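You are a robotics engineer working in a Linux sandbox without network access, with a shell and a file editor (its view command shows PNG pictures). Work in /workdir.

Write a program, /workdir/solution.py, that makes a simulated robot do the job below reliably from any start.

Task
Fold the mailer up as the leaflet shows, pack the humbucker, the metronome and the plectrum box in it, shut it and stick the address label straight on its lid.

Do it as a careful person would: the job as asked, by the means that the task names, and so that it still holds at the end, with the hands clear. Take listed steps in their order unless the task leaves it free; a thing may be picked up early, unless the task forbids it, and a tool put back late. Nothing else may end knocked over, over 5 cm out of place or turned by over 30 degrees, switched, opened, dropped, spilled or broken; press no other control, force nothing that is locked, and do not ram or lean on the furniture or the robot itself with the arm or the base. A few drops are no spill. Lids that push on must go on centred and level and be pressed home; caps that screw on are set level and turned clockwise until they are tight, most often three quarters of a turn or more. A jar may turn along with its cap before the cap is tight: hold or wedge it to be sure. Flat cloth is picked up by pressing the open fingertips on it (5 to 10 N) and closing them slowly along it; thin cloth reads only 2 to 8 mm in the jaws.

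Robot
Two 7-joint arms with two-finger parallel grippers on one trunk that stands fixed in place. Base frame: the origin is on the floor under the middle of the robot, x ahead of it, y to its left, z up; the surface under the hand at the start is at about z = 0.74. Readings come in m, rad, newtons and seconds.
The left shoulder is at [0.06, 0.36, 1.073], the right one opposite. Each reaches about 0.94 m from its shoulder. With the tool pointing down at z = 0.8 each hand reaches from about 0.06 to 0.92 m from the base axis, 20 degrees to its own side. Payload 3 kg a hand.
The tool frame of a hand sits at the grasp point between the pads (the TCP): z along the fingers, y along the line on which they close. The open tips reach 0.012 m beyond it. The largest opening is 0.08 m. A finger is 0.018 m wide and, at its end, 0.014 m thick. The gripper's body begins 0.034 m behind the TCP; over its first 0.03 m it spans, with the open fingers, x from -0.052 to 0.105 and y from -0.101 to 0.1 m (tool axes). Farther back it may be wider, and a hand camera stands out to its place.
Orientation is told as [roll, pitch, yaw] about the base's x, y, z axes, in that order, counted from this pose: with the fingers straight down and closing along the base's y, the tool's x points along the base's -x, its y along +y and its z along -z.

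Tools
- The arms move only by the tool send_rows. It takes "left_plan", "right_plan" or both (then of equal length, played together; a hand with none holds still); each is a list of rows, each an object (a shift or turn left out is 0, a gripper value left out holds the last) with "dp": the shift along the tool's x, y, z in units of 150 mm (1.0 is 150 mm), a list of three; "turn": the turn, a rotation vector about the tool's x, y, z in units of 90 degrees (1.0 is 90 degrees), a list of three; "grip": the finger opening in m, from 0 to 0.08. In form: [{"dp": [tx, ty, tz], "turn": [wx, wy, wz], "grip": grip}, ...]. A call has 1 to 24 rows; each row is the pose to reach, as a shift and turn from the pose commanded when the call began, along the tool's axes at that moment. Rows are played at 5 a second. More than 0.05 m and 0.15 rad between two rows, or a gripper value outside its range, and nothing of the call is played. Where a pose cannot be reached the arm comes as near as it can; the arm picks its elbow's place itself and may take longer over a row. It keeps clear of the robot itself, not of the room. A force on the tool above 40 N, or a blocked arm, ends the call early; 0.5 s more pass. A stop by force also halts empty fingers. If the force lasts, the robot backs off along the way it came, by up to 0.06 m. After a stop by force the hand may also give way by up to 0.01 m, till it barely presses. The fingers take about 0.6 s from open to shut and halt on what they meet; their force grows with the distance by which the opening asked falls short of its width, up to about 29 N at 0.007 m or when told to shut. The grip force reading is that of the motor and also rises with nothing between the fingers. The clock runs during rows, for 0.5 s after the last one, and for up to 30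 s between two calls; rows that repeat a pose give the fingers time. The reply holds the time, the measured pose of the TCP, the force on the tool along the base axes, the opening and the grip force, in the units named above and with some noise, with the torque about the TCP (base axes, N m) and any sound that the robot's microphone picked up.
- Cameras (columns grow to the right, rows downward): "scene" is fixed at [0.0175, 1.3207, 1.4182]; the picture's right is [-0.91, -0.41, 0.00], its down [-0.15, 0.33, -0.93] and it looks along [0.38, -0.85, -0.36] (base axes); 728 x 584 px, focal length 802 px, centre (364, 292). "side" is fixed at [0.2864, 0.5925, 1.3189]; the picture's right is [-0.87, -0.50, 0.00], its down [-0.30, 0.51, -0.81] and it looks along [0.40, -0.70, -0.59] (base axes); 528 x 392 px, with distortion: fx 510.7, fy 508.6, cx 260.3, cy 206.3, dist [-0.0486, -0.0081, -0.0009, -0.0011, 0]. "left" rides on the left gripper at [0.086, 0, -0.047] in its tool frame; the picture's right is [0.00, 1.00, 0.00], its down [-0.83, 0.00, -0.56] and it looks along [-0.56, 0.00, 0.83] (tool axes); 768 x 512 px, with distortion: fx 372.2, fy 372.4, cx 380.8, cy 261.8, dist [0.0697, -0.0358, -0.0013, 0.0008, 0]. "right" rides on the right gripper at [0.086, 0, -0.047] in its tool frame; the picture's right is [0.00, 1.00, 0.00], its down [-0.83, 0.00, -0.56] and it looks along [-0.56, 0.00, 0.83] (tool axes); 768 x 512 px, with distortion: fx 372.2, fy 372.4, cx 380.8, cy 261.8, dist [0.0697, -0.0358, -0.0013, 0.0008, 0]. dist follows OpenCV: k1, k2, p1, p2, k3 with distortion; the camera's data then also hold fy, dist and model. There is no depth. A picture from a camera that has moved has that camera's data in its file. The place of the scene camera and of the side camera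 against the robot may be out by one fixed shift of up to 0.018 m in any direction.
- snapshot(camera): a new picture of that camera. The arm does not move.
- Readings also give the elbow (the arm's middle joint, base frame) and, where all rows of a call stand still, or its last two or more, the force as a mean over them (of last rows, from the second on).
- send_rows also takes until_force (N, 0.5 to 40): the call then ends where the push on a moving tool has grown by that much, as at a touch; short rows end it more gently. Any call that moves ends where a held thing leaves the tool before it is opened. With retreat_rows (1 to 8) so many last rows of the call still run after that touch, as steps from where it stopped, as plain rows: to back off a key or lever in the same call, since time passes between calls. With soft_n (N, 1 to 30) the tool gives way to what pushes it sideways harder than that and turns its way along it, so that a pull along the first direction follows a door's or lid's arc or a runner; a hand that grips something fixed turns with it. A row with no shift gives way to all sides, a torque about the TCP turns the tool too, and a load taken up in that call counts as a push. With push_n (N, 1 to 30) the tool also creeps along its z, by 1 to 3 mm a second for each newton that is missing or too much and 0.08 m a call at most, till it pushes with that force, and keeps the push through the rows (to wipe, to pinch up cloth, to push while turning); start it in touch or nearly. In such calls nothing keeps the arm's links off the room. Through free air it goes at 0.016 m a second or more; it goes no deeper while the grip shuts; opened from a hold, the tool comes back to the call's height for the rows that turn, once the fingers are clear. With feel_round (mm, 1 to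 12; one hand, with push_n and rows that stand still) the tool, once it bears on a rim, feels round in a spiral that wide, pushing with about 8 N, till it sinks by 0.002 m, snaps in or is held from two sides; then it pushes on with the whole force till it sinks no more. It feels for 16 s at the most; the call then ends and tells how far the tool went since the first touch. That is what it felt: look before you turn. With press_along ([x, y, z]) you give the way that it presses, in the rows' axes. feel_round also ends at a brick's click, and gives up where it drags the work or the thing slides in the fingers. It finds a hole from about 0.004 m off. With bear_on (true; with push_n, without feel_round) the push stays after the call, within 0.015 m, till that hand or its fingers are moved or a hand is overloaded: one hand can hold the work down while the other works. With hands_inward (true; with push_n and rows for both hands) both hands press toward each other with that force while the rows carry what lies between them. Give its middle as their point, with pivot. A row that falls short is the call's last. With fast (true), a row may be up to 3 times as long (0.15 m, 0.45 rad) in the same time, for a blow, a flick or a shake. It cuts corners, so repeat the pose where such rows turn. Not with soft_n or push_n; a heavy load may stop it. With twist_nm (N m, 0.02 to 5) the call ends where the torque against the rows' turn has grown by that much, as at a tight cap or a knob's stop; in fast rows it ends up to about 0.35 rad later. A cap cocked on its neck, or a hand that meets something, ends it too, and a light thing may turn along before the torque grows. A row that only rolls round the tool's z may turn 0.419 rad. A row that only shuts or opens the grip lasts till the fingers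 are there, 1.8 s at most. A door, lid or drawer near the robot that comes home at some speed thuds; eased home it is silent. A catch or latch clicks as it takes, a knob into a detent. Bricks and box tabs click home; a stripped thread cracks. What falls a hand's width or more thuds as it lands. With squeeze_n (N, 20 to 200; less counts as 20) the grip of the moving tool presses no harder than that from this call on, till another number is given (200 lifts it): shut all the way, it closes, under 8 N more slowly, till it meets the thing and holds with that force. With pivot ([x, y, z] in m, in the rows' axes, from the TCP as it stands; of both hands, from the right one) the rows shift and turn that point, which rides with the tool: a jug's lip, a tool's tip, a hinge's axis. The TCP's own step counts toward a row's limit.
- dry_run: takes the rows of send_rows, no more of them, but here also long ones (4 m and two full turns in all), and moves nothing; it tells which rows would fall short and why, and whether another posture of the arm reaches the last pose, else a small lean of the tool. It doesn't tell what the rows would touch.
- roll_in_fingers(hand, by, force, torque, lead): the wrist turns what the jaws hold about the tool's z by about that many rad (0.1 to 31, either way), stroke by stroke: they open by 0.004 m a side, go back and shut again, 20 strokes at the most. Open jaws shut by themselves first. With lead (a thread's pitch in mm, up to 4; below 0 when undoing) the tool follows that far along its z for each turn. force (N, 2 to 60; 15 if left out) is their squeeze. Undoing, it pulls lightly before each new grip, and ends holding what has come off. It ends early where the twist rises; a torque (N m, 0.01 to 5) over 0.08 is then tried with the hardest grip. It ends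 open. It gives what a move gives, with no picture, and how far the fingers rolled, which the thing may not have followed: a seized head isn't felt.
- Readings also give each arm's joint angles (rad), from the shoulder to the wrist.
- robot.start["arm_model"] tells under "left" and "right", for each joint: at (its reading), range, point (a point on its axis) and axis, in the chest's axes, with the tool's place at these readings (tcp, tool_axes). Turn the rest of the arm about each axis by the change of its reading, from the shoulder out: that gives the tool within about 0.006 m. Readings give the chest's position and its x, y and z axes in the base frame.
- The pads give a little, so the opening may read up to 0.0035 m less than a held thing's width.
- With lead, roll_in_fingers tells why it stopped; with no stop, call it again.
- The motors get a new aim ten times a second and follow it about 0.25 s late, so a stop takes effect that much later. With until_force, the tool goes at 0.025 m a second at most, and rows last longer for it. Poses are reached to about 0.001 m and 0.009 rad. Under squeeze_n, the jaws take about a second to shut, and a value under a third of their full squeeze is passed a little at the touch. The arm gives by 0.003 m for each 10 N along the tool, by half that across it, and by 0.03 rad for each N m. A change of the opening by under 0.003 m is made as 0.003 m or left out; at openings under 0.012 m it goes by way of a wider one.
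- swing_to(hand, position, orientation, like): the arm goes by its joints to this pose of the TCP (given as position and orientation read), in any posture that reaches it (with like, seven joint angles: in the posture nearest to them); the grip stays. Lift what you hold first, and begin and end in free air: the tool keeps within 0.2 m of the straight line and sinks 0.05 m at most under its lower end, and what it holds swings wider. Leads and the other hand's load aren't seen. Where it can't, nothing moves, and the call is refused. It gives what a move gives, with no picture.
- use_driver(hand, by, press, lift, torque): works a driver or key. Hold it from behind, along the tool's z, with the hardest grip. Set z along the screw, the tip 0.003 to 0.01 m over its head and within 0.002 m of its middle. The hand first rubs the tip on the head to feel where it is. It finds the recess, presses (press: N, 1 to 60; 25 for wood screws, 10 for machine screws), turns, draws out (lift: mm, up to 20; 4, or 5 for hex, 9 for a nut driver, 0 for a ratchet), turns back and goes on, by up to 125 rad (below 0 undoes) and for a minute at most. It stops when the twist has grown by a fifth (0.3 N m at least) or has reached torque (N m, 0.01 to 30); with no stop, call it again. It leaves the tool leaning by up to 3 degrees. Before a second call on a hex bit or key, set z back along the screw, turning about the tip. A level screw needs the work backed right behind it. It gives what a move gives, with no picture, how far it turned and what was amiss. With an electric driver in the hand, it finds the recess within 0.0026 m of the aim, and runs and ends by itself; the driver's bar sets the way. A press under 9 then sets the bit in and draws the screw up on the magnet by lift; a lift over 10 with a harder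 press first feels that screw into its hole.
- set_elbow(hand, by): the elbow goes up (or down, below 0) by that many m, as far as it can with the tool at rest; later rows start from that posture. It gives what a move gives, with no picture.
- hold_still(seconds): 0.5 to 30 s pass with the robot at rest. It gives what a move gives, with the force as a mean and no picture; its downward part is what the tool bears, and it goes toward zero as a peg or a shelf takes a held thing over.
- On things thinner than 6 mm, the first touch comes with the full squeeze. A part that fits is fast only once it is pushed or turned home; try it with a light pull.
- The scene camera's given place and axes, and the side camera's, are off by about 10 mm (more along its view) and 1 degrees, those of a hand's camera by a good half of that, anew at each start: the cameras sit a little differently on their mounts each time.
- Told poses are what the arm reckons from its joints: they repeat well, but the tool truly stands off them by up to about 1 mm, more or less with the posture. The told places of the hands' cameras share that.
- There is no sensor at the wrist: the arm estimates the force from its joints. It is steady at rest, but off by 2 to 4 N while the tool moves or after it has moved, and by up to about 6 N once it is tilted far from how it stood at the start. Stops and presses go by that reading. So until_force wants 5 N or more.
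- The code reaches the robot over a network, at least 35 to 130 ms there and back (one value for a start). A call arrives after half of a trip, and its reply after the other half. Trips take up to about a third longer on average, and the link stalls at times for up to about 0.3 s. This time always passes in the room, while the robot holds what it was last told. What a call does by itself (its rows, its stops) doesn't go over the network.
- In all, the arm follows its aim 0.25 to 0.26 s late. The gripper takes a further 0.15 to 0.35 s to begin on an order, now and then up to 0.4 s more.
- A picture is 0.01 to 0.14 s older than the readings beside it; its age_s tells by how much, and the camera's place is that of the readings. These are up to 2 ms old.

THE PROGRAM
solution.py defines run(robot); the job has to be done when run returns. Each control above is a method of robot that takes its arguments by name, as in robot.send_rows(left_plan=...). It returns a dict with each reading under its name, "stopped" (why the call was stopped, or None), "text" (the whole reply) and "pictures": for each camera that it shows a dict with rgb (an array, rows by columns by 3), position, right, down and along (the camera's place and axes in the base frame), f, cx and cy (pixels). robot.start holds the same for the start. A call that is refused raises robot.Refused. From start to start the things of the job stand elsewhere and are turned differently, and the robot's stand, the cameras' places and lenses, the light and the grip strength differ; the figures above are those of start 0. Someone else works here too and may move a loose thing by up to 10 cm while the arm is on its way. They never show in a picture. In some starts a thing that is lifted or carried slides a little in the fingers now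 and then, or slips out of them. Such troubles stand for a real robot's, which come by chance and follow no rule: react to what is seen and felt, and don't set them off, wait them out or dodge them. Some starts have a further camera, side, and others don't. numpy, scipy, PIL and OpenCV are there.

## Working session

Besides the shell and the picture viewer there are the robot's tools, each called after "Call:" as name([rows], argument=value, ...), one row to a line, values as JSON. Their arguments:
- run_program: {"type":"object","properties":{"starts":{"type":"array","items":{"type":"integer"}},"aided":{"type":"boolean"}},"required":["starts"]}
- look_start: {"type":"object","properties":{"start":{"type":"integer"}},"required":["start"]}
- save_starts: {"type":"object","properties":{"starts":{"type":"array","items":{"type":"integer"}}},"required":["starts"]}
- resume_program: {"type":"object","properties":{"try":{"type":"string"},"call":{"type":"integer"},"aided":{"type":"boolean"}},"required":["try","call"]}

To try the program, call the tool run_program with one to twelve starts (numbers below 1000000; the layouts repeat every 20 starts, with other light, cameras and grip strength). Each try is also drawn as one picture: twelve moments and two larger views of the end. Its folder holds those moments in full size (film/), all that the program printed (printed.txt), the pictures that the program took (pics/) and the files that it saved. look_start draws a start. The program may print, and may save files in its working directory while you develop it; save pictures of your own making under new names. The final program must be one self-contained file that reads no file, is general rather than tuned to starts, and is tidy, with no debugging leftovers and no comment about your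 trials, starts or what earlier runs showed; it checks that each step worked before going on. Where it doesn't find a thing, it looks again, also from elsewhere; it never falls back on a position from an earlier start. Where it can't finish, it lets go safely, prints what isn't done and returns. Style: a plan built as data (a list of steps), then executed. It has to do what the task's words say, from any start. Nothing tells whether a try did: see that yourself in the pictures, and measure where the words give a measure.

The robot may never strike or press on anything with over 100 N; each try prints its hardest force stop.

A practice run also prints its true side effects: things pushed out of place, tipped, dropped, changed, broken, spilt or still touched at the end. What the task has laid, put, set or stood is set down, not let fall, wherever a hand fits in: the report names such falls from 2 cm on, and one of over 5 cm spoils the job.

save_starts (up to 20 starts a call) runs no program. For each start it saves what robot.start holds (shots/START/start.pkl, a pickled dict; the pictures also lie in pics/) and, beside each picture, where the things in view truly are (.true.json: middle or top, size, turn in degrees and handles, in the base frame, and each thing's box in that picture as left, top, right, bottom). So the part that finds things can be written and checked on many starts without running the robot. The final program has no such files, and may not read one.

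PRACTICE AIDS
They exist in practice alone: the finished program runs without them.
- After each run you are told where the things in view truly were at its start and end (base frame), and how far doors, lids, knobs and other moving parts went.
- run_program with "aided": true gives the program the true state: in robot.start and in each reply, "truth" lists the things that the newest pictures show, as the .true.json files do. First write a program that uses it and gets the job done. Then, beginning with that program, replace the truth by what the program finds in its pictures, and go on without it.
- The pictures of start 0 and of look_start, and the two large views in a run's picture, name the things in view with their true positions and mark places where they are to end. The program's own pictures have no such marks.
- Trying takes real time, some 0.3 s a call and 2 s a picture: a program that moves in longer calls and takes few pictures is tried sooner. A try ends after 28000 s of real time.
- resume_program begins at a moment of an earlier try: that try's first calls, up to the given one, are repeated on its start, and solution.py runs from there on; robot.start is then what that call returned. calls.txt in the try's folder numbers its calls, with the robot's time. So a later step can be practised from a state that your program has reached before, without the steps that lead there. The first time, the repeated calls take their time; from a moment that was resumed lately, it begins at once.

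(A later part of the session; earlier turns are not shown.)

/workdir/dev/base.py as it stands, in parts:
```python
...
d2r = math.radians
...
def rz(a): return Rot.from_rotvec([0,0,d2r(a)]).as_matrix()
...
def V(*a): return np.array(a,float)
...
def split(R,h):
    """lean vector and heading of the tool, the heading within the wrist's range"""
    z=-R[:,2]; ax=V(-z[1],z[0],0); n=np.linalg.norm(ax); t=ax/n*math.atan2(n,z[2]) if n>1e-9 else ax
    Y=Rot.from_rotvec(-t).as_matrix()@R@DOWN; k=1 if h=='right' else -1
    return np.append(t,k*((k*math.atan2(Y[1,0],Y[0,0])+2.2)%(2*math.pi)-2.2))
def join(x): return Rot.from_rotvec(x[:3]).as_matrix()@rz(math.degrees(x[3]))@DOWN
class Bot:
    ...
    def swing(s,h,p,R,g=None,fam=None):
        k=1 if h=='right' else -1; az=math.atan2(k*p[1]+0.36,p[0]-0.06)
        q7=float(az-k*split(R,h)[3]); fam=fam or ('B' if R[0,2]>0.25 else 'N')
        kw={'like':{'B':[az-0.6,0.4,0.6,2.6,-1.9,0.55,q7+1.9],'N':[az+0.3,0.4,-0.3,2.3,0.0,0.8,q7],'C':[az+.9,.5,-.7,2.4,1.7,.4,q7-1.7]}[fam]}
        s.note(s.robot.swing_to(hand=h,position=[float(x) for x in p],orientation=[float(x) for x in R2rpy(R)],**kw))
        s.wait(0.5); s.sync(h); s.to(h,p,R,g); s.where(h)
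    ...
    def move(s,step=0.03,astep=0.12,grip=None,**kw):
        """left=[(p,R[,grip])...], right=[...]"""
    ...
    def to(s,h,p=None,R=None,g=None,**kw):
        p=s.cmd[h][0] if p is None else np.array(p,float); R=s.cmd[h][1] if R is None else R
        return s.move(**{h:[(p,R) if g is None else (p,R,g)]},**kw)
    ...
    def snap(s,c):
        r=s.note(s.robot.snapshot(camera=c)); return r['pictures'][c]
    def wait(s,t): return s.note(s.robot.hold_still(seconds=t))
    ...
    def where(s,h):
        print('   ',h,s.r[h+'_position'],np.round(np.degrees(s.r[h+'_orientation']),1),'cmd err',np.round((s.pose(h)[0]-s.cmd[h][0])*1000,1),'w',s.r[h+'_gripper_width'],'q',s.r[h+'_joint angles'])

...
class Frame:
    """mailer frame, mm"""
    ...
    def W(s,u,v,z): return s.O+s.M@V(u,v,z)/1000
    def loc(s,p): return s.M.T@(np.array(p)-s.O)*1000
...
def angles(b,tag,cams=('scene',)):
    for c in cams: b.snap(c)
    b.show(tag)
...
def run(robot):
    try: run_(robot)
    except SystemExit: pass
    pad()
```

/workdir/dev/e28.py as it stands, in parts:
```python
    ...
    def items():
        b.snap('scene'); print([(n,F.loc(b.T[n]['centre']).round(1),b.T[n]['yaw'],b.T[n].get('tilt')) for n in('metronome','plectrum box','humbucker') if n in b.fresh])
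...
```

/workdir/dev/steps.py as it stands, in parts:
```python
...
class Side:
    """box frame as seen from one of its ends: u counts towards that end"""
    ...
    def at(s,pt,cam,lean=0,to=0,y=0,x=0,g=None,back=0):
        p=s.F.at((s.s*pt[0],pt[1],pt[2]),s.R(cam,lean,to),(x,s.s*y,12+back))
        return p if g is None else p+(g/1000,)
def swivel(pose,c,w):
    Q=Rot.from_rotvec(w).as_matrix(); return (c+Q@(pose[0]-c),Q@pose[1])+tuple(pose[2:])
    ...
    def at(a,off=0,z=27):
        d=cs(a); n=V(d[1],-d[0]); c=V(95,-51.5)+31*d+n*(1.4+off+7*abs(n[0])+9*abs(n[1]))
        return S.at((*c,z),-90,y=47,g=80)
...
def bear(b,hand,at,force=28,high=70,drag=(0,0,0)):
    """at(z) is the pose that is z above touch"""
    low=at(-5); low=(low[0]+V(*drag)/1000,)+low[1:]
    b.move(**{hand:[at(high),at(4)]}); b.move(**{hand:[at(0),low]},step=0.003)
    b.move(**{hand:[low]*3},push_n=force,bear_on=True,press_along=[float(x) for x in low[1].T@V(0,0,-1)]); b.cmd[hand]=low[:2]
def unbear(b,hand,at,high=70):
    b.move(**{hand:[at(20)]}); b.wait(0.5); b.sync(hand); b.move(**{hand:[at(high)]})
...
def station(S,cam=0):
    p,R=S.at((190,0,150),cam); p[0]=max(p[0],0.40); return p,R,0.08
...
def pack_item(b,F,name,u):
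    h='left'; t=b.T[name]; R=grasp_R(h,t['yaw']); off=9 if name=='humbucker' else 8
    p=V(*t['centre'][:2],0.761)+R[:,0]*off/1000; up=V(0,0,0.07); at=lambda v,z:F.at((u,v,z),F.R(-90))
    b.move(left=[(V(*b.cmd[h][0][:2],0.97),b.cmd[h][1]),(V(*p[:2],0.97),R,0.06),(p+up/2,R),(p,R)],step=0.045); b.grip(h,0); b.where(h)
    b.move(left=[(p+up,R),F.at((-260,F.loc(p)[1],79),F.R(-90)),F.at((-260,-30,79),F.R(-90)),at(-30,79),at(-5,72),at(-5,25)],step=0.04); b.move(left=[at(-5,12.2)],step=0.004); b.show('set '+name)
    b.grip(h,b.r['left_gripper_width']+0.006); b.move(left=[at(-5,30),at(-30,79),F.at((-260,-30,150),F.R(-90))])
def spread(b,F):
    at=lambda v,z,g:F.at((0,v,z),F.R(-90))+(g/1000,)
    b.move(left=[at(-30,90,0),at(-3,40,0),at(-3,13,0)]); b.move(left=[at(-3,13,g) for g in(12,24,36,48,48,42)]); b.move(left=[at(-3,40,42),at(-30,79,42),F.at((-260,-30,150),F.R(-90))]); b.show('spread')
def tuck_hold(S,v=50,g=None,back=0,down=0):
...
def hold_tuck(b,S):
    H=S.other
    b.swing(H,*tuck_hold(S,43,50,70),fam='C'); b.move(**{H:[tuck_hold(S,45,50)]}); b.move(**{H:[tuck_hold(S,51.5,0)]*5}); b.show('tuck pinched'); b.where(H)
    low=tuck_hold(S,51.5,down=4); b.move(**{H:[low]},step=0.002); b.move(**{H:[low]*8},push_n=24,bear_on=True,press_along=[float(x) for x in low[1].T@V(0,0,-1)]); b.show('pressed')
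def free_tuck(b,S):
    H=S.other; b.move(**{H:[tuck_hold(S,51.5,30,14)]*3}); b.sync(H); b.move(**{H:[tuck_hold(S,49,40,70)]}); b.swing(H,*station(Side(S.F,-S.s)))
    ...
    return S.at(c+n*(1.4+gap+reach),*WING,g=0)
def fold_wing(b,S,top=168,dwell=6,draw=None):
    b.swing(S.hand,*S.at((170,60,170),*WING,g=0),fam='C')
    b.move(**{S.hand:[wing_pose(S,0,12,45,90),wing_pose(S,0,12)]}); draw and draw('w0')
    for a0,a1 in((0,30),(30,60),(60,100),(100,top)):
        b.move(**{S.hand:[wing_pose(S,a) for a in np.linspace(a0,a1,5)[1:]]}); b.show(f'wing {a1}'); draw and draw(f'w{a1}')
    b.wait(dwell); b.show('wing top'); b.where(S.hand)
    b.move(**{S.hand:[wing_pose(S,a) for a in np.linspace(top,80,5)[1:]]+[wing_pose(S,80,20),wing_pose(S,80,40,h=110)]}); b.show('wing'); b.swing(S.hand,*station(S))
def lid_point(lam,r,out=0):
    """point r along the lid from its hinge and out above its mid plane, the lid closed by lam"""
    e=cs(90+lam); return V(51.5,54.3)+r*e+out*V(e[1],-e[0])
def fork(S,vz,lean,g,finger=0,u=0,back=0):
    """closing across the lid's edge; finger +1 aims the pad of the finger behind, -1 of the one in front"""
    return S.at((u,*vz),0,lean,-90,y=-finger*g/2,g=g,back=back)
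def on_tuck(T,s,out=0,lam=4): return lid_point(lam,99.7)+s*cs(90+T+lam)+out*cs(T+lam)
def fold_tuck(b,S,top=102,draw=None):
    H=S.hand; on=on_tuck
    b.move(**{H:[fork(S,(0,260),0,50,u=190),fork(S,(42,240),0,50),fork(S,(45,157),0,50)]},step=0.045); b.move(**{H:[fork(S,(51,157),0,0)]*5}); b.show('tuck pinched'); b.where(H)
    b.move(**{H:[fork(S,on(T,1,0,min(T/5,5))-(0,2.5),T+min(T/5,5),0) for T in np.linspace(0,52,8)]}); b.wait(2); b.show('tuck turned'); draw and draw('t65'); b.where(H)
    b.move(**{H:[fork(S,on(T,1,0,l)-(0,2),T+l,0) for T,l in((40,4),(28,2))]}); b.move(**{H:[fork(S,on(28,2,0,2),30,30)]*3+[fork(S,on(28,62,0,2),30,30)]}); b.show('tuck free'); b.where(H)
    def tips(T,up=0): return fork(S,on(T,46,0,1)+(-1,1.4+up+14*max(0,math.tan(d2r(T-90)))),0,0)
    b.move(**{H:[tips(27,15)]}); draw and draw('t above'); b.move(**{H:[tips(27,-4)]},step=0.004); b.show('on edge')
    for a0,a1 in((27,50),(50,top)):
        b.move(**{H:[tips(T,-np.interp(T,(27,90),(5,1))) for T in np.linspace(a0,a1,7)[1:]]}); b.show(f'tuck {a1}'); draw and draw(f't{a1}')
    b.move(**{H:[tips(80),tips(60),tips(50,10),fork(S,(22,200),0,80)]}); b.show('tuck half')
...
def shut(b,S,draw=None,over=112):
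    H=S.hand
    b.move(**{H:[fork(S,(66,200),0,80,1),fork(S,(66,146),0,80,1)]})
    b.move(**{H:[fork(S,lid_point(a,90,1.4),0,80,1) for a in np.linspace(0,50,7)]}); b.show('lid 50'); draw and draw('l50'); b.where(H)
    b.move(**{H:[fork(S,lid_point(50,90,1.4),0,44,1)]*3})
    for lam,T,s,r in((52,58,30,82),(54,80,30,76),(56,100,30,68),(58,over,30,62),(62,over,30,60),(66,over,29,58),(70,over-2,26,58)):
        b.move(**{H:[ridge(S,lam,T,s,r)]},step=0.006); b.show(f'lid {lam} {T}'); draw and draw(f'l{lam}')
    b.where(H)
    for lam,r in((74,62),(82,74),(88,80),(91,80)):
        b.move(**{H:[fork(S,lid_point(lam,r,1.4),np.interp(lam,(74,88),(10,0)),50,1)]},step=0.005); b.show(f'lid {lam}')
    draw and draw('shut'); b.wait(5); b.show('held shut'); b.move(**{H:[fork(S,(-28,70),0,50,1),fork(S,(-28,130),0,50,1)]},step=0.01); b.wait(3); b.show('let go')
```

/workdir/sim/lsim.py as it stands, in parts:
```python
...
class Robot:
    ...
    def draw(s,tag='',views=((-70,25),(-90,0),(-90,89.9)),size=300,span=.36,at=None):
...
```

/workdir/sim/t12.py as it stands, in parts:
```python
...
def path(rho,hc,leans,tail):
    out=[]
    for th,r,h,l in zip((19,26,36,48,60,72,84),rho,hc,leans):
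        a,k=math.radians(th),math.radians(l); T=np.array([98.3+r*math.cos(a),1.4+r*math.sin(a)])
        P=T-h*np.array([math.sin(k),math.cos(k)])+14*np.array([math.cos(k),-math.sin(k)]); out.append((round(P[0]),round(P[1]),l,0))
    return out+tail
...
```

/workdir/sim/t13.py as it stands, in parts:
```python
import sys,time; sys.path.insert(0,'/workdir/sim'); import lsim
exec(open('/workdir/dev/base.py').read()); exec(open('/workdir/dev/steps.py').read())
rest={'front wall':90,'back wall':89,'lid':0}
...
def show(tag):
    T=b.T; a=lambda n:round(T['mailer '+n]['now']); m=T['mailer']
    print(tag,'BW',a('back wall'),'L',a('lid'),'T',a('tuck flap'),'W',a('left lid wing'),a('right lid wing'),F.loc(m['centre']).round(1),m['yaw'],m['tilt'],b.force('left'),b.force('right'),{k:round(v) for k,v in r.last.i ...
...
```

```bash
cd /workdir; python - <<'EOF'
s=open('dev/steps.py').read()
s=s.replace("def fork(S,vz,lean,g,finger=0,u=0,back=0):","def wall_hold(S): return lambda z: S.at((-99.7,0,55.6+z),180,28,180,x=-2,g=60)\ndef fork(S,vz,lean,g,finger=0,u=48,back=0):")
s=s.replace("    H=S.hand; on=on_tuck\n","    H=S.hand; on=on_tuck\n    b.swing(S.other,*swivel(wall_hold(S)(70),S.F.O,V(0,0,0)),fam='C'); bear(b,S.other,wall_hold(S),25,60); b.show('held'); b.where(S.other)\n")
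s=s.replace("b.wait(3); b.show('let go')","b.wait(3); b.show('let go')\n    unbear(b,S.other,wall_hold(S)); b.show('free')")
open('dev/steps.py','w').write(s)
EOF
python sim/t13.py 2>&1 | cut -c1-200
```

```text
   !! t=7.6 {('left lid wing', 'left:box'): np.float64(10.3)}
   !! t=8.7 {('left lid wing', 'left:box'): np.float64(10.5)}
   !! t=10.5 {('left lid wing', 'left:box'): np.float64(13.6)}
held BW 85 L 8 T 0 W 84 82 [0.  0.  1.5] -90.0 0 [-3.1  1.5 24.6] [0. 0. 0.] 
   !! t=12.5 {('left lid wing', 'left:box'): np.float64(13.5)}
   !! t=13.8 {('right:body', 'tuck flap'): np.float64(6.1), ('left lid wing', 'left:box'): np.float64(15.7)}
tuck pinched BW 85 L 7 T -1 W 87 82 [0.2 0.5 1.5] -89.8 0 [-2.9  2.4 20.7] [-1.4  0.9 -1.3] 
   !! t=17.1 {('left lid wing', 'left:box'): np.float64(12.0)}
   ?? t=17.1 {'apart': 0.187}
   !! t=17.6 {('left lid wing', 'left:box'): np.float64(0.6)}
tuck turned BW 90 L 6 T 49 W 90 82 [1.3 1.9 1.5] -89.5 0 [-3.7  2.4 21.5] [-1.   5.1 -5.1] 
   !! t=18.9 {('left lid wing', 'left:box'): np.float64(0.7)}
   ?? t=18.9 {'apart': 0.188}
   !! t=20.1 {('left lid wing', 'left:box'): np.float64(0.1)}
   ?? t=20.1 {'apart': 0.192}
tuck free BW 91 L 1 T 25 W 89 82 [1.7 2.1 1.5] -89.5 0 [ 0.2  2.6 18. ] [0. 0. 0.] 
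   !! t=21.4 {('left lid wing', 'left:box'): np.float64(0.1)}
   ?? t=21.4 {'apart': 0.199}
   !! t=22.6 {('left lid wing', 'left:box'): np.float64(0.5)}
on edge BW 89 L 1 T 34 W 88 82 [1.7 2.1 1.4] -89.5 0 [ 0.1  3.8 17.3] [-0.6 -0.2  3.6] 
   !! t=24.1 {('left lid wing', 'left:box'): np.float64(0.2)}
   ?? t=24.1 {'apart': 0.208}
tuck 50 BW 88 L 4 T 51 W 88 82 [1.7 2.1 1.4] -89.5 0 [ 0.1  4.3 16.9] [-1.5 -0.4  6.4] 
   !! t=25.5 {('left lid wing', 'left:box'): np.float64(0.1)}
   ?? t=25.5 {'apart': 0.203}
tuck 102 BW 88 L 4 T 98 W 88 82 [1.8 2.2 1.4] -89.5 0 [ 0.1  4.7 16.6] [-1.9 -0.5  6. ] 
   !! t=26.6 {('left lid wing', 'left:box'): np.float64(0.2)}
   ?? t=26.6 {'apart': 0.204}
tuck half BW 90 L 1 T 48 W 88 82 [1.8 2.2 1.4] -89.5 0 [-0.   5.  16.4] [0. 0. 0.] 
   !! t=27.4 {('left lid wing', 'left:box'): np.float64(0.1)}
   !! t=29.1 {('left lid wing', 'left:box'): np.float64(0.1)}
   ?? t=29.1 {'apart': 0.194}
lid 50 BW 91 L 49 T 48 W 89 88 [2.3 1.3 1.5] -90.0 0 [ 0.2  4.8 15.9] [ 2.3 -0.5  1.4] 
   ?? t=29.9 {'apart': 0.195}
   ?? t=30.6 {'apart': 0.195}
lid 52 58 BW 91 L 51 T 58 W 89 88 [2.6 0.6 1.4] -90.4 0 [ 0.3  4.4 15.5] [-1.5 -0.   3.9] 
   ?? t=31.2 {'apart': 0.192}
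lid 54 80 BW 91 L 54 T 77 W 89 88 [2.7 0.8 1.5] -90.3 0 [ 0.1  3.4 11.7] [-2.8 -0.7  3.2] 
   ?? t=31.9 {'apart': 0.191}
lid 56 100 BW 85 L 63 T 80 W 89 88 [3.1 2.4 1.5] -89.4 0 [-3.8  4.1 10.6] [-4.2 -4.7  3.9] 
   ?? t=32.5 {'apart': 0.192}
lid 58 112 BW 85 L 67 T 80 W 89 88 [3.7 5.8 1.5] -87.8 0 [0.4 3.2 9.6] [-6.4 -3.8  5.6] 
   ?? t=33.0 {'apart': 0.192}
lid 62 112 BW 85 L 71 T 80 W 89 88 [3.7 5.9 1.5] -87.7 0 [ 0.4  3.2 12.7] [-5.  -3.6  4.1] 
   ?? t=33.4 {'apart': 0.193}
lid 66 112 BW 85 L 74 T 79 W 88 88 [3.7 6.2 1.5] -87.6 0 [ 0.7  3.2 12.5] [-5.5 -3.6  4.4] 
   ?? t=33.9 {'apart': 0.194}
lid 70 110 BW 85 L 77 T 75 W 88 88 [3.7 6.2 1.4] -87.5 0 [ 0.8  3.3 12.7] [-5.3 -3.2  4.4] 
   ?? t=34.5 {'apart': 0.194}
lid 74 BW 91 L 75 T 54 W 88 88 [3.8 6.2 1.4] -87.5 0 [ 0.7  3.4 12.6] [ 1.  -1.6  2.4] 
   ?? t=35.4 {'apart': 0.194}
lid 82 BW 91 L 81 T 48 W 88 88 [4.9 3.4 1.5] -89.1 0 [ 1.3  1.9 12.3] [ 2.7 -0.   2.6] 
   ?? t=36.0 {'apart': 0.194}
lid 88 BW 91 L 86 T 45 W 88 88 [5.  3.2 1.5] -89.2 0 [1.1 3.  9. ] [3.5 0.2 4. ] 
   ?? t=36.5 {'apart': 0.194}
lid 91 BW 91 L 87 T 40 W 88 88 [5.  3.2 1.4] -89.2 0 [0.4 1.7 9.3] [ 2.1 -0.1 11.1] 
held shut BW 91 L 87 T 40 W 88 88 [5.  3.2 1.4] -89.2 0 [0.2 1.9 9. ] [ 2.1 -0.1 11.1] 
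   ?? t=38.9 {'apart': 0.194}
let go BW 91 L 52 T 48 W 88 88 [5.4 3.1 1.4] -89.3 0 [0.  1.4 1.2] [0. 0. 0.] 
   ?? t=39.9 {'apart': 0.197}
   ?? t=41.1 {'apart': 0.201}
free BW 91 L 52 T 48 W 88 88 [5.8 3.  1.4] -89.4 0 [0. 0. 0.] [0. 0. 0.] 
23.399649381637573
```

```bash
cd /workdir; python - <<'EOF'
s=open('dev/steps.py').read()
s=s.replace("finger=0,u=48,back=0","finger=0,u=0,back=0")
i=s.index('def fold_tuck(')
s=s[:i]+'''def fold_tuck(b,S,draw=None):
    H=S.hand; on=on_tuck
    b.move(**{H:[fork(S,(0,260),0,50,u=190),fork(S,(42,240),0,50),fork(S,(45,159),0,50)]},step=0.045); b.move(**{H:[fork(S,(51,159),0,0)]*5}); b.show('tuck pinched'); b.where(H)
    b.move(**{H:[fork(S,on(T,4,0,min(T/5,5))-(0,1),T+min(T/5,5),0) for T in np.linspace(0,54,8)]}); b.wait(2); b.show('tuck turned'); draw and draw('t65'); b.where(H)
    b.move(**{H:[fork(S,on(T,4,0,l),T+l,0) for T,l in((40,4),(28,2))]}); b.move(**{H:[fork(S,on(28,4,0,2),30,30)]*3+[fork(S,on(28,62,0,2),30,30)]}); b.show('tuck free'); b.where(H)
def ridge(S,lam,T,s,r):
    """one fingertip s along the tuck flap, the other r along the lid"""
    A=on_tuck(T,s,1.4,lam); B=lid_point(lam,r,1.4); d=B-A
    return fork(S,A,math.degrees(math.atan2(d[1],d[0])),np.hypot(*d),-1)
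def shut(b,S,draw=None,top=100,over=112):
    H=S.hand
    def tips(T,up=0): return fork(S,on_tuck(T,46,0,1)+(6,1.4+up),0,70,-1)
    b.move(**{H:[tips(27,15)]*2}); draw and draw('t above'); b.move(**{H:[tips(27,-4)]},step=0.004); b.show('on edge')
    for a0,a1 in((27,50),(50,90)):
        b.move(**{H:[tips(T,-np.interp(T,(27,90),(5,1))) for T in np.linspace(a0,a1,7)[1:]]}); b.show(f'tuck {a1}'); draw and draw(f't{a1}')
    for lam,T in((2,top),(10,92),(20,84),(32,80),(44,78)):
        b.move(**{H:[fork(S,on_tuck(T,39,1.4,lam),0,70,-1)]},step=0.012); b.show(f'lid {lam} {T}')
    for lam,T,s,r in((52,78,39,50),(55,88,36,50),(57,100,33,51),(58,over,30,52),(62,over,29,52),(66,over,28,52),(70,over-2,26,52)):
        b.move(**{H:[ridge(S,lam,T,s,r)]},step=0.006); b.show(f'lid {lam} {T}'); draw and draw(f'l{lam}')
    b.where(H)
    for lam,r in((74,54),(82,60),(88,70),(91,80)):
        b.move(**{H:[fork(S,lid_point(lam,r,1.4),np.interp(lam,(74,88),(5,0)),60,1)]},step=0.005); b.show(f'lid {lam}')
    draw and draw('shut'); b.wait(5); b.show('held shut'); b.move(**{H:[fork(S,(-28,70),0,60,1),fork(S,(-28,130),0,60,1)]},step=0.01); b.wait(3); b.show('let go')
'''
open('dev/steps.py','w').write(s)
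EOF
python sim/t13.py 2>&1 | cut -c1-200
```

```text
tuck pinched BW 90 L 0 T 0 W 86 82 [-0.  -0.1  1.4] -89.9 0 [0. 0. 0.] [ 0.   0.1 -0.4] 
tuck turned BW 91 L 9 T 47 W 86 82 [0.  7.9 1.5] -89.9 0 [0. 0. 0.] [-0.8  0.  -1.6] 
tuck free BW 89 L 2 T 24 W 86 82 [0.  7.6 1.4] -89.9 0 [0. 0. 0.] [0. 0. 0.] 
on edge BW 89 L 2 T 24 W 86 82 [0.  7.6 1.4] -89.9 0 [0. 0. 0.] [0. 0. 0.] 
tuck 50 BW 89 L 2 T 24 W 86 82 [0.  7.6 1.4] -89.9 0 [0. 0. 0.] [0. 0. 0.] 
tuck 90 BW 89 L 2 T 24 W 86 82 [0.  7.6 1.4] -89.9 0 [0. 0. 0.] [0. 0. 0.] 
   !! t=20.3 {('right:body', 'tuck flap'): np.float64(1.8)}
lid 2 100 BW 87 L 3 T 33 W 86 82 [0.  7.6 1.4] -89.9 0 [0. 0. 0.] [-0.4  0.   3.5] 
   !! t=21.0 {('right:body', 'tuck flap'): np.float64(1.8)}
lid 10 92 BW 91 L 4 T 30 W 86 82 [0.  7.6 1.5] -89.9 0 [0. 0. 0.] [-0.1  0.   1.9] 
   !! t=21.6 {('right:body', 'tuck flap'): np.float64(1.2)}
lid 20 84 BW 91 L 10 T 34 W 86 82 [0.  7.6 1.4] -89.9 0 [0. 0. 0.] [0.6 0.  1.8] 
   !! t=22.3 {('right:body', 'tuck flap'): np.float64(5.0)}
lid 32 80 BW 91 L 19 T 35 W 86 82 [0.  7.6 1.5] -89.9 0 [0. 0. 0.] [-2.1  0.  12.4] 
   !! t=22.9 {('right:body', 'tuck flap'): np.float64(5.1)}
lid 44 78 BW 91 L 37 T 27 W 87 87 [0.  7.6 1.4] -89.9 0 [0. 0. 0.] [1.  0.  4.1] 
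   !! t=24.0 {('right:body', 'tuck flap'): np.float64(1.0)}
lid 52 78 BW 91 L 53 T 23 W 88 88 [0.  7.6 1.4] -89.9 0 [0. 0. 0.] [0.  0.1 6.2] 
lid 55 88 BW 91 L 52 T 38 W 88 88 [0.  7.6 1.5] -89.9 0 [0. 0. 0.] [-2.3 -0.   9.7] 
lid 57 100 BW 91 L 50 T 53 W 88 88 [0.  7.5 1.4] -89.9 0 [0. 0. 0.] [ 1.5  0.  12.2] 
lid 58 112 BW 91 L 48 T 59 W 88 88 [0.  7.5 1.5] -89.9 0 [0. 0. 0.] [ 3.   0.  14.3] 
lid 62 112 BW 91 L 51 T 59 W 88 88 [0.  7.5 1.5] -89.9 0 [0. 0. 0.] [ 2.6  0.  15.1] 
lid 66 112 BW 91 L 55 T 58 W 88 88 [0.  7.5 1.5] -89.9 0 [0. 0. 0.] [ 1.6  0.  15.9] 
lid 70 110 BW 91 L 58 T 55 W 88 88 [0.  7.5 1.5] -89.9 0 [0. 0. 0.] [ 0.3  0.  16.5] 
lid 74 BW 91 L 69 T 0 W 88 88 [0.  8.3 1.4] -89.9 0 [0. 0. 0.] [4.  0.  8.5] 
lid 82 BW 91 L 71 T -1 W 88 88 [0.1 3.8 1.4] -89.9 0 [0. 0. 0.] [ 7.  -0.2 13. ] 
lid 88 BW 91 L 74 T -1 W 88 88 [ 0.1 -3.6  1.4] -89.9 0 [0. 0. 0.] [ 8.6  0.  16.4] 
lid 91 BW 91 L 77 T -1 W 88 88 [  0.1 -11.3   1.4] -89.9 0 [0. 0. 0.] [ 8.9  0.  17.4] 
held shut BW 91 L 77 T -1 W 88 88 [  0.1 -11.3   1.4] -89.9 0 [0. 0. 0.] [ 7.5  0.  17.3] 
let go BW 89 L 44 T 30 W 88 88 [  0.1 -29.5   1.4] -90.0 0 [0. 0. 0.] [-0.1 -0.   0.1] 
15.194223165512085
```

```bash
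cd /workdir; python - <<'EOF'
s=open('dev/steps.py').read()
s=s.replace("fork(S,(45,159),0,50)]},step=0.045); b.move(**{H:[fork(S,(51,159),0,0)]*5})","fork(S,(45,158),0,50)]},step=0.045); b.move(**{H:[fork(S,(51,158),0,0)]*5})")
s=s.replace("fork(S,on(T,4,0,min(T/5,5))-(0,1),T+min(T/5,5),0) for T in np.linspace(0,54,8)","fork(S,on(T,2,0,min(T/2,9))-(0,2.5),T+min(T/2,9),0) for T in np.linspace(0,51,8)")
s=s.replace("[fork(S,on(T,4,0,l),T+l,0) for T,l in((40,4),(28,2))]","[fork(S,on(T,2,0,l)-(0,1),T+l,0) for T,l in((38,6),(26,2.5))]")
open('dev/steps.py','w').write(s)
EOF
python sim/t13.py 2>&1 | cut -c1-200
```

```text
tuck pinched BW 90 L 0 T 0 W 86 82 [-0.  -0.1  1.4] -89.9 0 [0. 0. 0.] [ 0.1  0.1 -0.4] 
tuck turned BW 91 L 10 T 48 W 86 82 [0.1 3.4 1.4] -89.9 0 [0. 0. 0.] [-1.3  0.   6.2] 
tuck free BW 89 L 2 T 24 W 86 82 [0.1 3.6 1.4] -89.9 0 [0. 0. 0.] [0. 0. 0.] 
on edge BW 87 L 4 T 33 W 86 82 [0.1 3.6 1.5] -89.9 0 [0. 0. 0.] [-0.4 -0.   3.4] 
tuck 50 BW 87 L 6 T 47 W 86 82 [0.1 3.6 1.5] -89.9 0 [0. 0. 0.] [-1.3  0.   6.3] 
tuck 90 BW 86 L 7 T 86 W 86 82 [0.1 3.7 1.5] -89.9 0 [0. 0. 0.] [-1.6  0.   4.9] 
lid 2 100 BW 86 L 7 T 94 W 86 82 [0.1 3.7 1.5] -89.9 0 [0. 0. 0.] [-1.6  0.   4.8] 
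lid 10 92 BW 91 L 8 T 89 W 86 82 [0.1 3.7 1.5] -89.9 0 [0. 0. 0.] [-1.4  0.   4.1] 
lid 20 84 BW 91 L 18 T 82 W 86 82 [0.1 3.7 1.4] -89.9 0 [0. 0. 0.] [-0.7  0.   3.5] 
lid 32 80 BW 91 L 30 T 78 W 86 86 [0.1 3.7 1.4] -89.9 0 [0. 0. 0.] [-0.9  0.   3. ] 
lid 44 78 BW 91 L 42 T 76 W 88 88 [0.1 3.7 1.4] -89.9 0 [0. 0. 0.] [-1.2  0.   2.7] 
lid 52 78 BW 91 L 52 T 71 W 88 88 [0.1 3.8 1.5] -89.9 0 [0. 0. 0.] [-3.7 -0.   6.3] 
lid 55 88 BW 91 L 58 T 73 W 88 88 [0.1 6.  1.4] -89.9 0 [0. 0. 0.] [-2.7 -0.1  3.8] 
lid 57 100 BW 91 L 63 T 69 W 88 88 [ 0.  12.8  1.4] -89.9 0 [0. 0. 0.] [-2.3 -0.   2.6] 
lid 58 112 BW 91 L 66 T 65 W 88 88 [ 0.  18.4  1.4] -89.8 0 [0. 0. 0.] [-2.3 -0.5  2.6] 
lid 62 112 BW 91 L 69 T 63 W 88 88 [ 0.  18.9  1.4] -89.8 0 [0. 0. 0.] [-1.9 -0.1  2.4] 
lid 66 112 BW 91 L 72 T 63 W 88 88 [ 0.  18.9  1.4] -89.8 0 [0. 0. 0.] [-1.8 -0.1  2.3] 
lid 70 110 BW 91 L 75 T 60 W 88 88 [ 0.  18.9  1.4] -89.8 0 [0. 0. 0.] [-1.1 -0.1  2.1] 
lid 74 BW 91 L 75 T 48 W 88 88 [ 0.  14.7  1.5] -90.0 0 [0. 0. 0.] [ 2.1 -0.6  2.9] 
lid 82 BW 91 L 81 T 48 W 88 88 [0.1 8.8 1.5] -90.1 0 [0. 0. 0.] [ 2.5 -0.1  3.1] 
lid 88 BW 91 L 86 T 47 W 88 88 [0.2 0.1 1.5] -90.3 0 [0. 0. 0.] [ 2.7 -0.7  3.5] 
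lid 91 BW 91 L 86 T 43 W 88 88 [ 0.2 -7.7  1.5] -90.4 0 [0. 0. 0.] [ 5.1 -0.   9. ] 
held shut BW 91 L 87 T 42 W 88 88 [ 0.2 -8.1  1.5] -90.4 0 [0. 0. 0.] [ 3.4 -0.   9.4] 
let go BW 91 L 53 T 48 W 88 88 [ 0.2 -9.7  1.4] -90.4 0 [0. 0. 0.] [0. 0. 0.] 
17.014524459838867
```

```bash
cd /workdir; cat > sim/t15.py <<'EOF'
import sys,time; sys.path.insert(0,'/workdir/sim'); import lsim, mujoco
exec(open('/workdir/dev/base.py').read()); exec(open('/workdir/dev/steps.py').read())
np.set_printoptions(precision=1)
def setup(tuck=52,dv=0,du=0,mu=.8,wings=(86,82),lid=0):
    global r,b,F,S
    rest={'front wall':90,'back wall':89,'lid':lid,'tuck flap':tuck,'left lid wing':wings[0],'right lid wing':wings[1]}
    for n in('left','right'): rest.update({n+x:89.7 for x in(' front ear',' back ear',' outer wall',' wall top',' inner wall')})
    Y=.08
    r=lsim.Robot((0.535+dv/1000,Y-du/1000,-90),edge=0.45,rest=rest,items={'humbucker':(.75,.249,180),'metronome':(.75,.169,0),'plectrum box':(.737,.342,141)}); F=Frame(V(.535,Y,.74),rz(-90)); b=Bot(r)
    r.m.geom_friction[:,0]=[mu if ':' in g else .45 for g in r.gn]
    for n,u in(('metronome',-54),('plectrum box',54),('humbucker',0)):
        a=r.m.joint(n).qposadr[0]; r.d.qpos[a:a+7]=[*F.W(u+du,4+dv,14),1,0,0,0]
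    r.run(.3); b.show=show; b.where=lambda h:None; S=Side(F,1); b.to('left',[.45,.3,1.0]); b.swing('right',*station(S))
def contacts():
    out={}; f=np.zeros(6)
    for i,c in enumerate(r.d.contact):
        a,e=r.gn[c.geom1],r.gn[c.geom2]
        if ':' in a or ':' in e:
            mujoco.mj_contactForce(r.m,r.d,i,f); k=(a.split('#')[0][-9:],e.split('#')[0][-9:]); o=out.setdefault(k,[0,0,0]); o[0]+=f[0]; o[1]+=np.hypot(f[1],f[2]); o[2]=F.loc(c.pos)[1:]
    return ' '.join(f'{k[0]}/{k[1]} N{v[0]:.1f} t{v[1]:.1f} @{v[2]}' for k,v in out.items() if v[0]>.05)
QUIET=False
def show(tag):
    T=b.T; a=lambda n:round(T['mailer '+n]['now']); m=T['mailer']
    if not QUIET or tag in QUIET: print(tag,'BW',a('back wall'),'L',a('lid'),'T',a('tuck flap'),'W',a('left lid wing'),a('right lid wing'),F.loc(m['centre']).round(1),m['yaw'],contacts())
if __name__=='__main__':
    setup(26); b.move(right=[fork(S,(30,260),0,70,-1)]); shut(b,S)
EOF
python sim/t15.py 2>&1 | cut -c1-220
```

```text
on edge BW 87 L 1 T 34 W 86 82 [0.  0.  1.5] -90.0 tuck flap/ight:tip1 N2.9 t1.4 @[ 33.5 193.2]
tuck 50 BW 87 L 3 T 49 W 86 82 [0.  0.  1.5] -90.0 tuck flap/ight:tip1 N4.7 t3.8 @[ 18.6 183.9]
tuck 90 BW 89 L 0 T 26 W 86 82 [0.  0.  1.4] -90.0 
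   !! t=11.4 {('right:body', 'tuck flap'): np.float64(1.6)}
lid 2 100 BW 87 L 1 T 34 W 86 82 [0.  0.  1.4] -90.0 tuck flap/ight:body N3.2 t0.3 @[ 34.4 193.7]
   !! t=12.0 {('right:body', 'tuck flap'): np.float64(1.6)}
lid 10 92 BW 91 L 3 T 32 W 86 82 [0.  0.  1.5] -90.0 tuck flap/ight:body N1.9 t0.1 @[ 20.2 192.4]
   !! t=12.7 {('right:body', 'tuck flap'): np.float64(1.2)}
lid 20 84 BW 91 L 8 T 36 W 86 82 [0.  0.  1.4] -90.0 tuck flap/ight:body N2.0 t0.4 @[  3.9 186.4]
   !! t=13.3 {('right:body', 'tuck flap'): np.float64(4.1)}
lid 32 80 BW 91 L 15 T 46 W 86 82 [0.  0.  1.4] -90.0 lid/ght:tip-1 N5.4 t1.5 @[ 31.7 128.9] tuck flap/ight:body N7.4 t5.6 @[-15.6 173.7]
   !! t=14.0 {('right:body', 'tuck flap'): np.float64(4.8)}
lid 44 78 BW 91 L 32 T 39 W 87 87 [0.  0.  1.5] -90.0 lid/ght:tip-1 N3.0 t2.4 @[ 17.4 109.3]
   !! t=15.0 {('right:body', 'tuck flap'): np.float64(2.0)}
lid 52 78 BW 91 L 47 T 25 W 88 88 [0.  0.  1.4] -90.0 lid/ght:tip-1 N6.1 t2.3 @[13.4 89.9] tuck flap/ght:root1 N2.0 t0.6 @[-67.9 132.8]
lid 55 88 BW 91 L 46 T 41 W 88 88 [-0.  -0.8  1.5] -90.0 lid/ght:tip-1 N12.2 t0.9 @[13. 91.] tuck flap/ght:root1 N9.8 t4.7 @[-68.7 123.2]
lid 57 100 BW 91 L 44 T 55 W 88 88 [-0.  -1.5  1.5] -90.0 lid/ght:tip-1 N21.8 t3.2 @[13.3 92.8] tuck flap/ght:root1 N16.1 t6.7 @[-65.8 116.4]
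lid 58 112 BW 91 L 41 T 65 W 88 88 [-0.  -1.6  1.4] -90.0 lid/ght:tip-1 N35.2 t5.8 @[15.  94.6] tuck flap/ght:root1 N22.7 t6.7 @[-61.  114.1]
lid 62 112 BW 91 L 44 T 64 W 88 88 [-0.  -1.6  1.4] -90.0 lid/ght:tip-1 N36.1 t4.8 @[12.6 92.6] tuck flap/ght:root1 N22.6 t6.6 @[-64.3 107.9]
lid 66 112 BW 91 L 48 T 63 W 88 88 [-0.  -1.6  1.5] -90.0 lid/ght:tip-1 N36.4 t4.4 @[10.3 90.3] tuck flap/ght:root1 N22.6 t6.6 @[-67.7 101.5]
lid 70 110 BW 91 L 51 T 61 W 88 88 [-0.  -1.6  1.4] -90.0 lid/ght:tip-1 N37.1 t3.9 @[ 8.3 88. ] tuck flap/ght:root1 N23.0 t6.7 @[-71.   96.4]
   !! t=18.4 {('right:body', 'tuck flap'): np.float64(1.2)}
lid 74 BW 91 L 58 T 31 W 88 88 [-0.  -1.1  1.4] -90.0 lid/ght:tip-1 N28.0 t14.2 @[ 5.3 82.4] tuck flap/ight:body N2.7 t2.2 @[-81.9 106.5] tuck flap/ght:root1 N24.3 t5.0 @[-81.8 103.8]
   !! t=19.1 {('right:body', 'tuck flap'): np.float64(3.4)}
lid 82 BW 91 L 70 T -1 W 88 88 [-0.  -1.1  1.4] -90.0 lid/ght:tip-1 N36.2 t9.6 @[-4.3 74.5] tuck flap/ight:body N0.5 t0.4 @[-87.1 104.7] tuck flap/ght:root1 N13.5 t6.9 @[-88.  102.1]
   !! t=19.9 {('right:body', 'tuck flap'): np.float64(0.8)}
lid 88 BW 91 L 73 T -1 W 88 88 [-0.  -6.5  1.4] -90.0 lid/ght:tip-1 N30.7 t6.4 @[-11.9  72.5] tuck flap/ght:root1 N8.8 t7.0 @[-95.5  95.8]
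lid 91 BW 91 L 76 T -1 W 88 88 [ -0.  -14.1   1.4] -90.0 lid/ght:tip-1 N32.7 t8.6 @[-21.5  69.9] tuck flap/ght:root1 N10.1 t7.6 @[-105.    88.7]
held shut BW 91 L 76 T -1 W 88 88 [ -0.  -14.2   1.4] -90.0 lid/ght:tip-1 N32.4 t8.1 @[-21.8  69.9] tuck flap/ght:root1 N10.9 t7.2 @[-105.1   88.6]
let go BW 88 L 42 T 33 W 88 87 [  0.1 -34.1   1.4] -90.1 tuck flap/ight:tip1 N0.2 t0.1 @[-88.4 143.6]
```

```bash
cd /workdir; python - <<'EOF'
s=open('dev/steps.py').read()
s=s.replace("def wall_hold(S): return lambda z: S.at((-99.7,0,55.6+z),180,28,180,x=-2,g=60)","def wall_hold(S): return lambda z: S.at((-95.5-max(z-4,0)*.7,0,55.6+z),0,76,180,x=-9,g=68)")
s=s.replace("for g in(12,24,36,48,48,42)]); b.move(left=[at(-3,40,42),at(-30,79,42)","for g in(12,24,36,43,43,37)]); b.move(left=[at(-3,40,37),at(-30,79,37)")
s=s.replace("def fold_wing(b,S,top=168","def fold_wing(b,S,top=152")
s=s.replace("    b.swing(S.other,*swivel(wall_hold(S)(70),S.F.O,V(0,0,0)),fam='C'); bear(b,S.other,wall_hold(S),25,60); b.show('held'); b.where(S.other)\n","")
i=s.index('def shut(')
s=s[:i]+'''def hold_box(b,S):
    H=S.other; b.move(**{H:[S.at((-260,0,230),0)]},step=0.045); b.swing(H,*S.at((-230,0,200),0,76,180,g=68),fam='C'); bear(b,H,wall_hold(S),22,50); b.show('held'); b.where(H)
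def shut(b,S,draw=None,top=100,over=111):
    H=S.hand
    def tips(T,up=0): return fork(S,on_tuck(T,46,0,1)+(0,1.4+up+14*max(0,math.tan(d2r(T-90)))),0,0)
    b.move(**{H:[tips(27,15)]*2}); draw and draw('t above'); b.move(**{H:[tips(27,-4)]},step=0.004); b.show('on edge')
    for a0,a1 in((27,50),(50,top)):
        b.move(**{H:[tips(T,-np.interp(T,(27,90),(5,1))) for T in np.linspace(a0,a1,7)[1:]]}); b.show(f'tuck {a1}'); draw and draw(f't{a1}')
    b.move(**{H:[tips(80),tips(60),tips(50,10),fork(S,(66,200),0,80,1),fork(S,(66,146),0,80,1)]}); b.show('tuck half')
    b.move(**{H:[fork(S,lid_point(a,90,1.4),0,80,1) for a in np.linspace(0,50,7)]}); b.show('lid 50'); draw and draw('l50'); b.where(H)
    b.move(**{H:[fork(S,lid_point(50,90,1.4),0,44,1)]*3})
    for lam,T,s,r in((52,58,30,82),(54,80,30,76),(56,100,30,68),(58,over,30,62),(62,over,30,60),(66,over,29,58),(70,over-2,26,58)):
        b.move(**{H:[ridge(S,lam,T,s,r)]},step=0.006); b.show(f'lid {lam} {T}'); draw and draw(f'l{lam}')
    b.where(H)
    for lam,r in((74,60),(82,68),(88,76),(91,80)):
        b.move(**{H:[fork(S,lid_point(lam,r,1.4),np.interp(lam,(74,88),(5,0)),60,1)]},step=0.005); b.show(f'lid {lam}')
    draw and draw('shut'); b.wait(5); b.show('held shut'); b.move(**{H:[fork(S,(-28,70),0,60,1),fork(S,(-28,130),0,60,1)]},step=0.01); b.wait(3); b.show('let go')
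'''
open('dev/steps.py','w').write(s)
t=open('sim/t15.py').read()
t=t.replace("setup(26); b.move(right=[fork(S,(30,260),0,70,-1)]); shut(b,S)","setup(0); hold_box(b,S); print(r.J['left'],kin.fk('left',r.J['left'])[2].T*1000); fold_tuck(b,S); shut(b,S)").replace("import lsim, mujoco","import lsim, mujoco, kin")
open('sim/t15.py','w').write(t)
EOF
python sim/t15.py 2>&1 | sed 's/ wall top\/[^@]*@\[[^]]*\]//g' | cut -c1-200
```

```text
held BW 89 L 0 T 0 W 86 82 [0.  0.  1.5] -90.0  
[ 0.5  0.7 -0.5  2.2  1.7  1.6  0.3] [[  60.    60.   247.9  313.8  508.4  508.4  535.2]
 [ 360.   360.   258.8  269.4  365.5  365.5  281.8]
 [1073.  1073.  1306.  1257.6  930.2  930.2  823.1]]
tuck pinched BW 90 L 0 T 0 W 86 82 [0.  0.  1.5] -90.0 tuck flap/ight:tip1 N29.0 t1.1 @[ 49.3 175.8] tuck flap/ght:tip-1 N29.0 t0.9 @[ 52.  157.8]  
tuck turned BW 91 L 8 T 50 W 86 82 [0.1 0.2 1.5] -90.1 tuck flap/ight:tip1 N25.0 t11.6 @[ 16.9 162.6] tuck flap/ght:tip-1 N34.7 t3.1 @[ 33.7 155.5]  
tuck free BW 89 L 1 T 26 W 86 82 [0.2 0.3 1.5] -90.1  
on edge BW 86 L 2 T 36 W 86 82 [0.2 0.3 1.5] -90.1 tuck flap/ght:tip-1 N3.7 t0.4 @[ 31.9 192.8]  
tuck 50 BW 86 L 5 T 52 W 86 82 [0.2 0.3 1.5] -90.1 tuck flap/ght:tip-1 N6.3 t1.3 @[ 17.2 182.8]  
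tuck 100 BW 86 L 5 T 97 W 86 82 [0.2 0.3 1.5] -90.1 tuck flap/ght:tip-1 N6.2 t0.6 @[ 17.2 149.9]  
tuck half BW 90 L 1 T 48 W 86 82 [0.1 0.3 1.5] -90.1  
lid 50 BW 91 L 49 T 48 W 88 88 [0.1 0.2 1.5] -90.1 lid/ght:tip-1 N2.5 t1.6 @[-16.5 113.6]  
lid 52 58 BW 91 L 51 T 58 W 88 88 [0.1 0.2 1.5] -90.1 lid/ght:tip-1 N2.3 t1.8 @[-12.7 106.8] tuck flap/ight:tip1 N1.5 t1.2 @[-56.4 107.6]  
lid 54 80 BW 91 L 54 T 77 W 88 88 [0.1 0.2 1.5] -90.1 tuck flap/ight:tip1 N4.5 t0.2 @[-53.2  93.9]  
lid 56 100 BW 85 L 63 T 85 W 88 88 [0.1 0.2 1.5] -90.1 lid/ght:tip-1 N1.9 t1.6 @[-5.8 94.6] tuck flap/ight:tip1 N5.8 t1.3 @[-47.1  84.6]  
lid 58 111 BW 85 L 65 T 90 W 88 88 [0.3 1.8 1.5] -89.3 lid/ght:tip-1 N6.5 t5.2 @[-3.1 91.4] tuck flap/ight:tip1 N6.6 t4.1 @[-44.1  80.3]  
lid 62 111 BW 85 L 69 T 90 W 88 88 [0.3 2.  1.5] -89.2 lid/ght:tip-1 N4.9 t3.3 @[-3.5 86.2] tuck flap/ight:tip1 N6.6 t3.1 @[-45.2  73.5]  
lid 66 111 BW 85 L 72 T 88 W 88 88 [0.3 2.3 1.5] -89.1 lid/ght:tip-1 N8.0 t2.7 @[-3.7 81.9] tuck flap/ight:tip1 N8.0 t4.5 @[-46.7  68.1]  
lid 70 109 BW 85 L 75 T 85 W 88 88 [0.3 2.4 1.5] -89.1 lid/ght:tip-1 N10.8 t1.4 @[-4.5 79.1] tuck flap/ight:tip1 N9.0 t6.2 @[-48.1  64.6]  
lid 74 BW 91 L 73 T 50 W 88 88 [0.3 2.4 1.5] -89.1 lid/ght:tip-1 N2.9 t1.5 @[-5.7 72.6] tuck flap/ight:tip1 N0.1 t0.1 @[-65.9  67.8]  
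lid 82 BW 91 L 80 T 50 W 88 88 [0.3 2.3 1.5] -89.1 lid/ght:tip-1 N3.3 t2.6 @[-14.7  66.4]  
lid 88 BW 91 L 86 T 47 W 87 88 [0.3 2.2 1.5] -89.1 lid/ght:tip-1 N3.5 t2.8 @[-23.4  60.1]  
lid 91 BW 91 L 86 T 43 W 87 88 [0.4 1.7 1.4] -89.3 lid/ght:tip-1 N8.8 t7.1 @[-24.9  59.4]  
held shut BW 91 L 87 T 42 W 87 88 [0.5 1.4 1.4] -89.4 lid/ght:tip-1 N10.3 t6.7 @[-25.6  59.4]  
let go BW 91 L 53 T 50 W 88 88 [0.5 1.4 1.5] -89.4  
```

```bash
cd /workdir; python - <<'EOF'
s=open('dev/steps.py').read()
s=s.replace('''def ridge(S,lam,T,s,r):''','''def ridge(S,lam,T,s,r,gap=0):''').replace("B=lid_point(lam,r,1.4); d=B-A","B=lid_point(lam,r,1.4+gap); d=B-A")
s=s.replace('''    for lam,T,s,r in((52,58,30,82),(54,80,30,76),(56,100,30,68),(58,over,30,62),(62,over,30,60),(66,over,29,58),(70,over-2,26,58)):
        b.move(**{H:[ridge(S,lam,T,s,r)]},step=0.006)''','''    for lam,T,s,r,gap in((50,56,32,86,0),(51,80,32,76,3),(52,100,32,66,4),(54,over,32,60,4),(58,over,32,60,4),(62,over,32,60,4),(66,over-1,31,62,3),(69,over-4,30,64,1)):
        b.move(**{H:[ridge(S,lam,T,s,r,gap)]},step=0.006)''').replace("top=100,over=111","top=100,over=118")
s=s.replace("for lam,r in((74,60),(82,68),(88,76),(91,80)):\n        b.move(**{H:[fork(S,lid_point(lam,r,1.4),np.interp(lam,(74,88),(5,0)),60,1)]}","for lam,r in((72,66),(80,70),(88,76),(91,80)):\n        b.move(**{H:[fork(S,lid_point(lam,r,1.4),np.interp(lam,(72,88),(10,0)),60,1)]}")
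open('dev/steps.py','w').write(s)
EOF
python sim/t15.py 2>&1 | sed 's/ [a-z]* *wall top\/[^@]*@\[[^]]*\]//g' | cut -c1-200 | tail -18
cat > dev/e32.py <<'EOF'
def run_(robot):
    b=Bot(robot); F=Frame(V(.536,0.078,.74),rz(-90)); b.lenient=1
    b.snap('scene')
    spread(b,F); pack_item(b,F,'humbucker',0)
    b.to('left',[.45,.3,1.0])
    for k in(-1,1):
        S=Side(F,k); b.swing(S.hand,*station(S)); hold_tuck(b,S)
        fold_wing(b,S); free_tuck(b,S); angles(b,'wing done')
    print([(n,F.loc(b.T[n]['centre']).round(1),b.T[n]['yaw']) for n in('metronome','plectrum box','humbucker')])
    F=Frame(V(*b.T['mailer']['centre'][:2],.74),rz(b.T['mailer']['yaw'])); S=Side(F,1)
    hold_box(b,S); angles(b,'held'); fold_tuck(b,S); shut(b,S); unbear(b,'left',wall_hold(S),60); angles(b,'end')
EOF
cat dev/base.py dev/steps.py dev/e32.py > solution.py; grep -n . runs/044_start1/calls.txt | sed -n '255,281p' | tr '\n' ';'
```

```text
tuck 50 BW 86 L 5 T 52 W 86 82 [0.2 0.3 1.5] -90.1 tuck flap/ght:tip-1 N6.3 t1.3 @[ 17.2 182.8]
tuck 100 BW 86 L 5 T 97 W 86 82 [0.2 0.3 1.5] -90.1 tuck flap/ght:tip-1 N6.2 t0.6 @[ 17.2 149.9]
tuck half BW 90 L 1 T 48 W 86 82 [0.1 0.3 1.5] -90.1
lid 50 BW 91 L 49 T 48 W 88 88 [0.1 0.2 1.5] -90.1 lid/ght:tip-1 N2.5 t1.6 @[-16.5 113.6]
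lid 50 56 BW 91 L 49 T 56 W 88 88 [0.1 0.2 1.5] -90.1 lid/ght:tip-1 N2.0 t1.6 @[-13.9 111.6] tuck flap/ight:tip1 N1.1 t0.9 @[-56.6 111.7]
lid 51 80 BW 91 L 49 T 81 W 88 88 [0.1 0.2 1.5] -90.1 tuck flap/ight:tip1 N4.2 t0.3 @[-52.4  97.8]
lid 52 100 BW 87 L 54 T 92 W 88 88 [0.1 0.2 1.5] -90.1 tuck flap/ight:tip1 N5.7 t0.4 @[-45.5  89.4]
lid 54 118 BW 85 L 59 T 104 W 88 88 [0.2 0.4 1.5] -90.0 tuck flap/ight:tip1 N6.9 t1.7 @[-37.9  83. ]
lid 58 118 BW 85 L 62 T 104 W 88 88 [0.2 0.5 1.5] -89.9 tuck flap/ight:tip1 N6.6 t1.6 @[-39.8  76.8]
lid 62 118 BW 85 L 66 T 103 W 88 88 [0.2 0.7 1.5] -89.8 tuck flap/ight:tip1 N6.4 t1.7 @[-41.1  70.4]
lid 66 117 BW 87 L 68 T 105 W 88 88 [0.2 0.8 1.5] -89.8 lid/ght:tip-1 N1.7 t1.4 @[-4.9 84.1] tuck flap/ight:tip1 N6.4 t0.8 @[-42.   64.6]
lid 69 114 BW 89 L 68 T 107 W 88 88 [0.2 0.8 1.5] -89.8 lid/ght:tip-1 N7.8 t0.1 @[-8.4 81.6] tuck flap/ight:tip1 N6.7 t3.4 @[-43.8  61. ]
lid 72 BW 91 L 71 T 57 W 88 88 [0.2 0.8 1.5] -89.8 lid/ght:tip-1 N3.1 t2.2 @[-10.4  76.6]
lid 80 BW 91 L 78 T 56 W 88 88 [0.2 0.8 1.5] -89.8 lid/ght:tip-1 N3.3 t2.7 @[-16.2  69. ]
lid 88 BW 91 L 86 T 51 W 87 88 [0.2 0.7 1.5] -89.9 lid/ght:tip-1 N4.1 t3.3 @[-23.   60.4]
lid 91 BW 91 L 86 T 48 W 87 88 [0.3 0.2 1.4] -90.1 lid/ght:tip-1 N11.5 t8.9 @[-24.6  59.8]
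held shut BW 91 L 86 T 47 W 87 88 [ 0.3 -0.   1.4] -90.1 lid/ght:tip-1 N11.1 t7.2 @[-25.2  59.8]
let go BW 91 L 52 T 56 W 88 88 [ 0.3 -0.1  1.5] -90.1
255:255 376.1 s snapshot;256:256 376.1 s snapshot;257:257 380.7 s send_rows;258:258 382.3 s send_rows;259:259 387.2 s send_rows;260:260 388.6 s send_rows;261:261 389.7 s send_rows;262:262 392.4 s send_rows;263:263 395.7 s send_rows;264:264 397.6 s send_rows;265:265 402.9 s send_rows;266:266 403.7 s send_rows;267:267 405.0 s send_rows;268:268 406.1 s send_rows;269:269 409.6 s send_rows;270:270 412.5 s send_rows;271:271 415.6 s send_rows;272:272 418.9 s send_rows;273:273 422.7 s send_rows;274:274 424.3 s send_rows;275:275 429.1 s send_rows;276:276 430.4 s send_rows;277:277 431.9 s send_rows;278:278 434.8 s send_rows;279:279 437.3 s send_rows;280:280 437.4 s snapshot;281:281 437.4 s snapshot;
```

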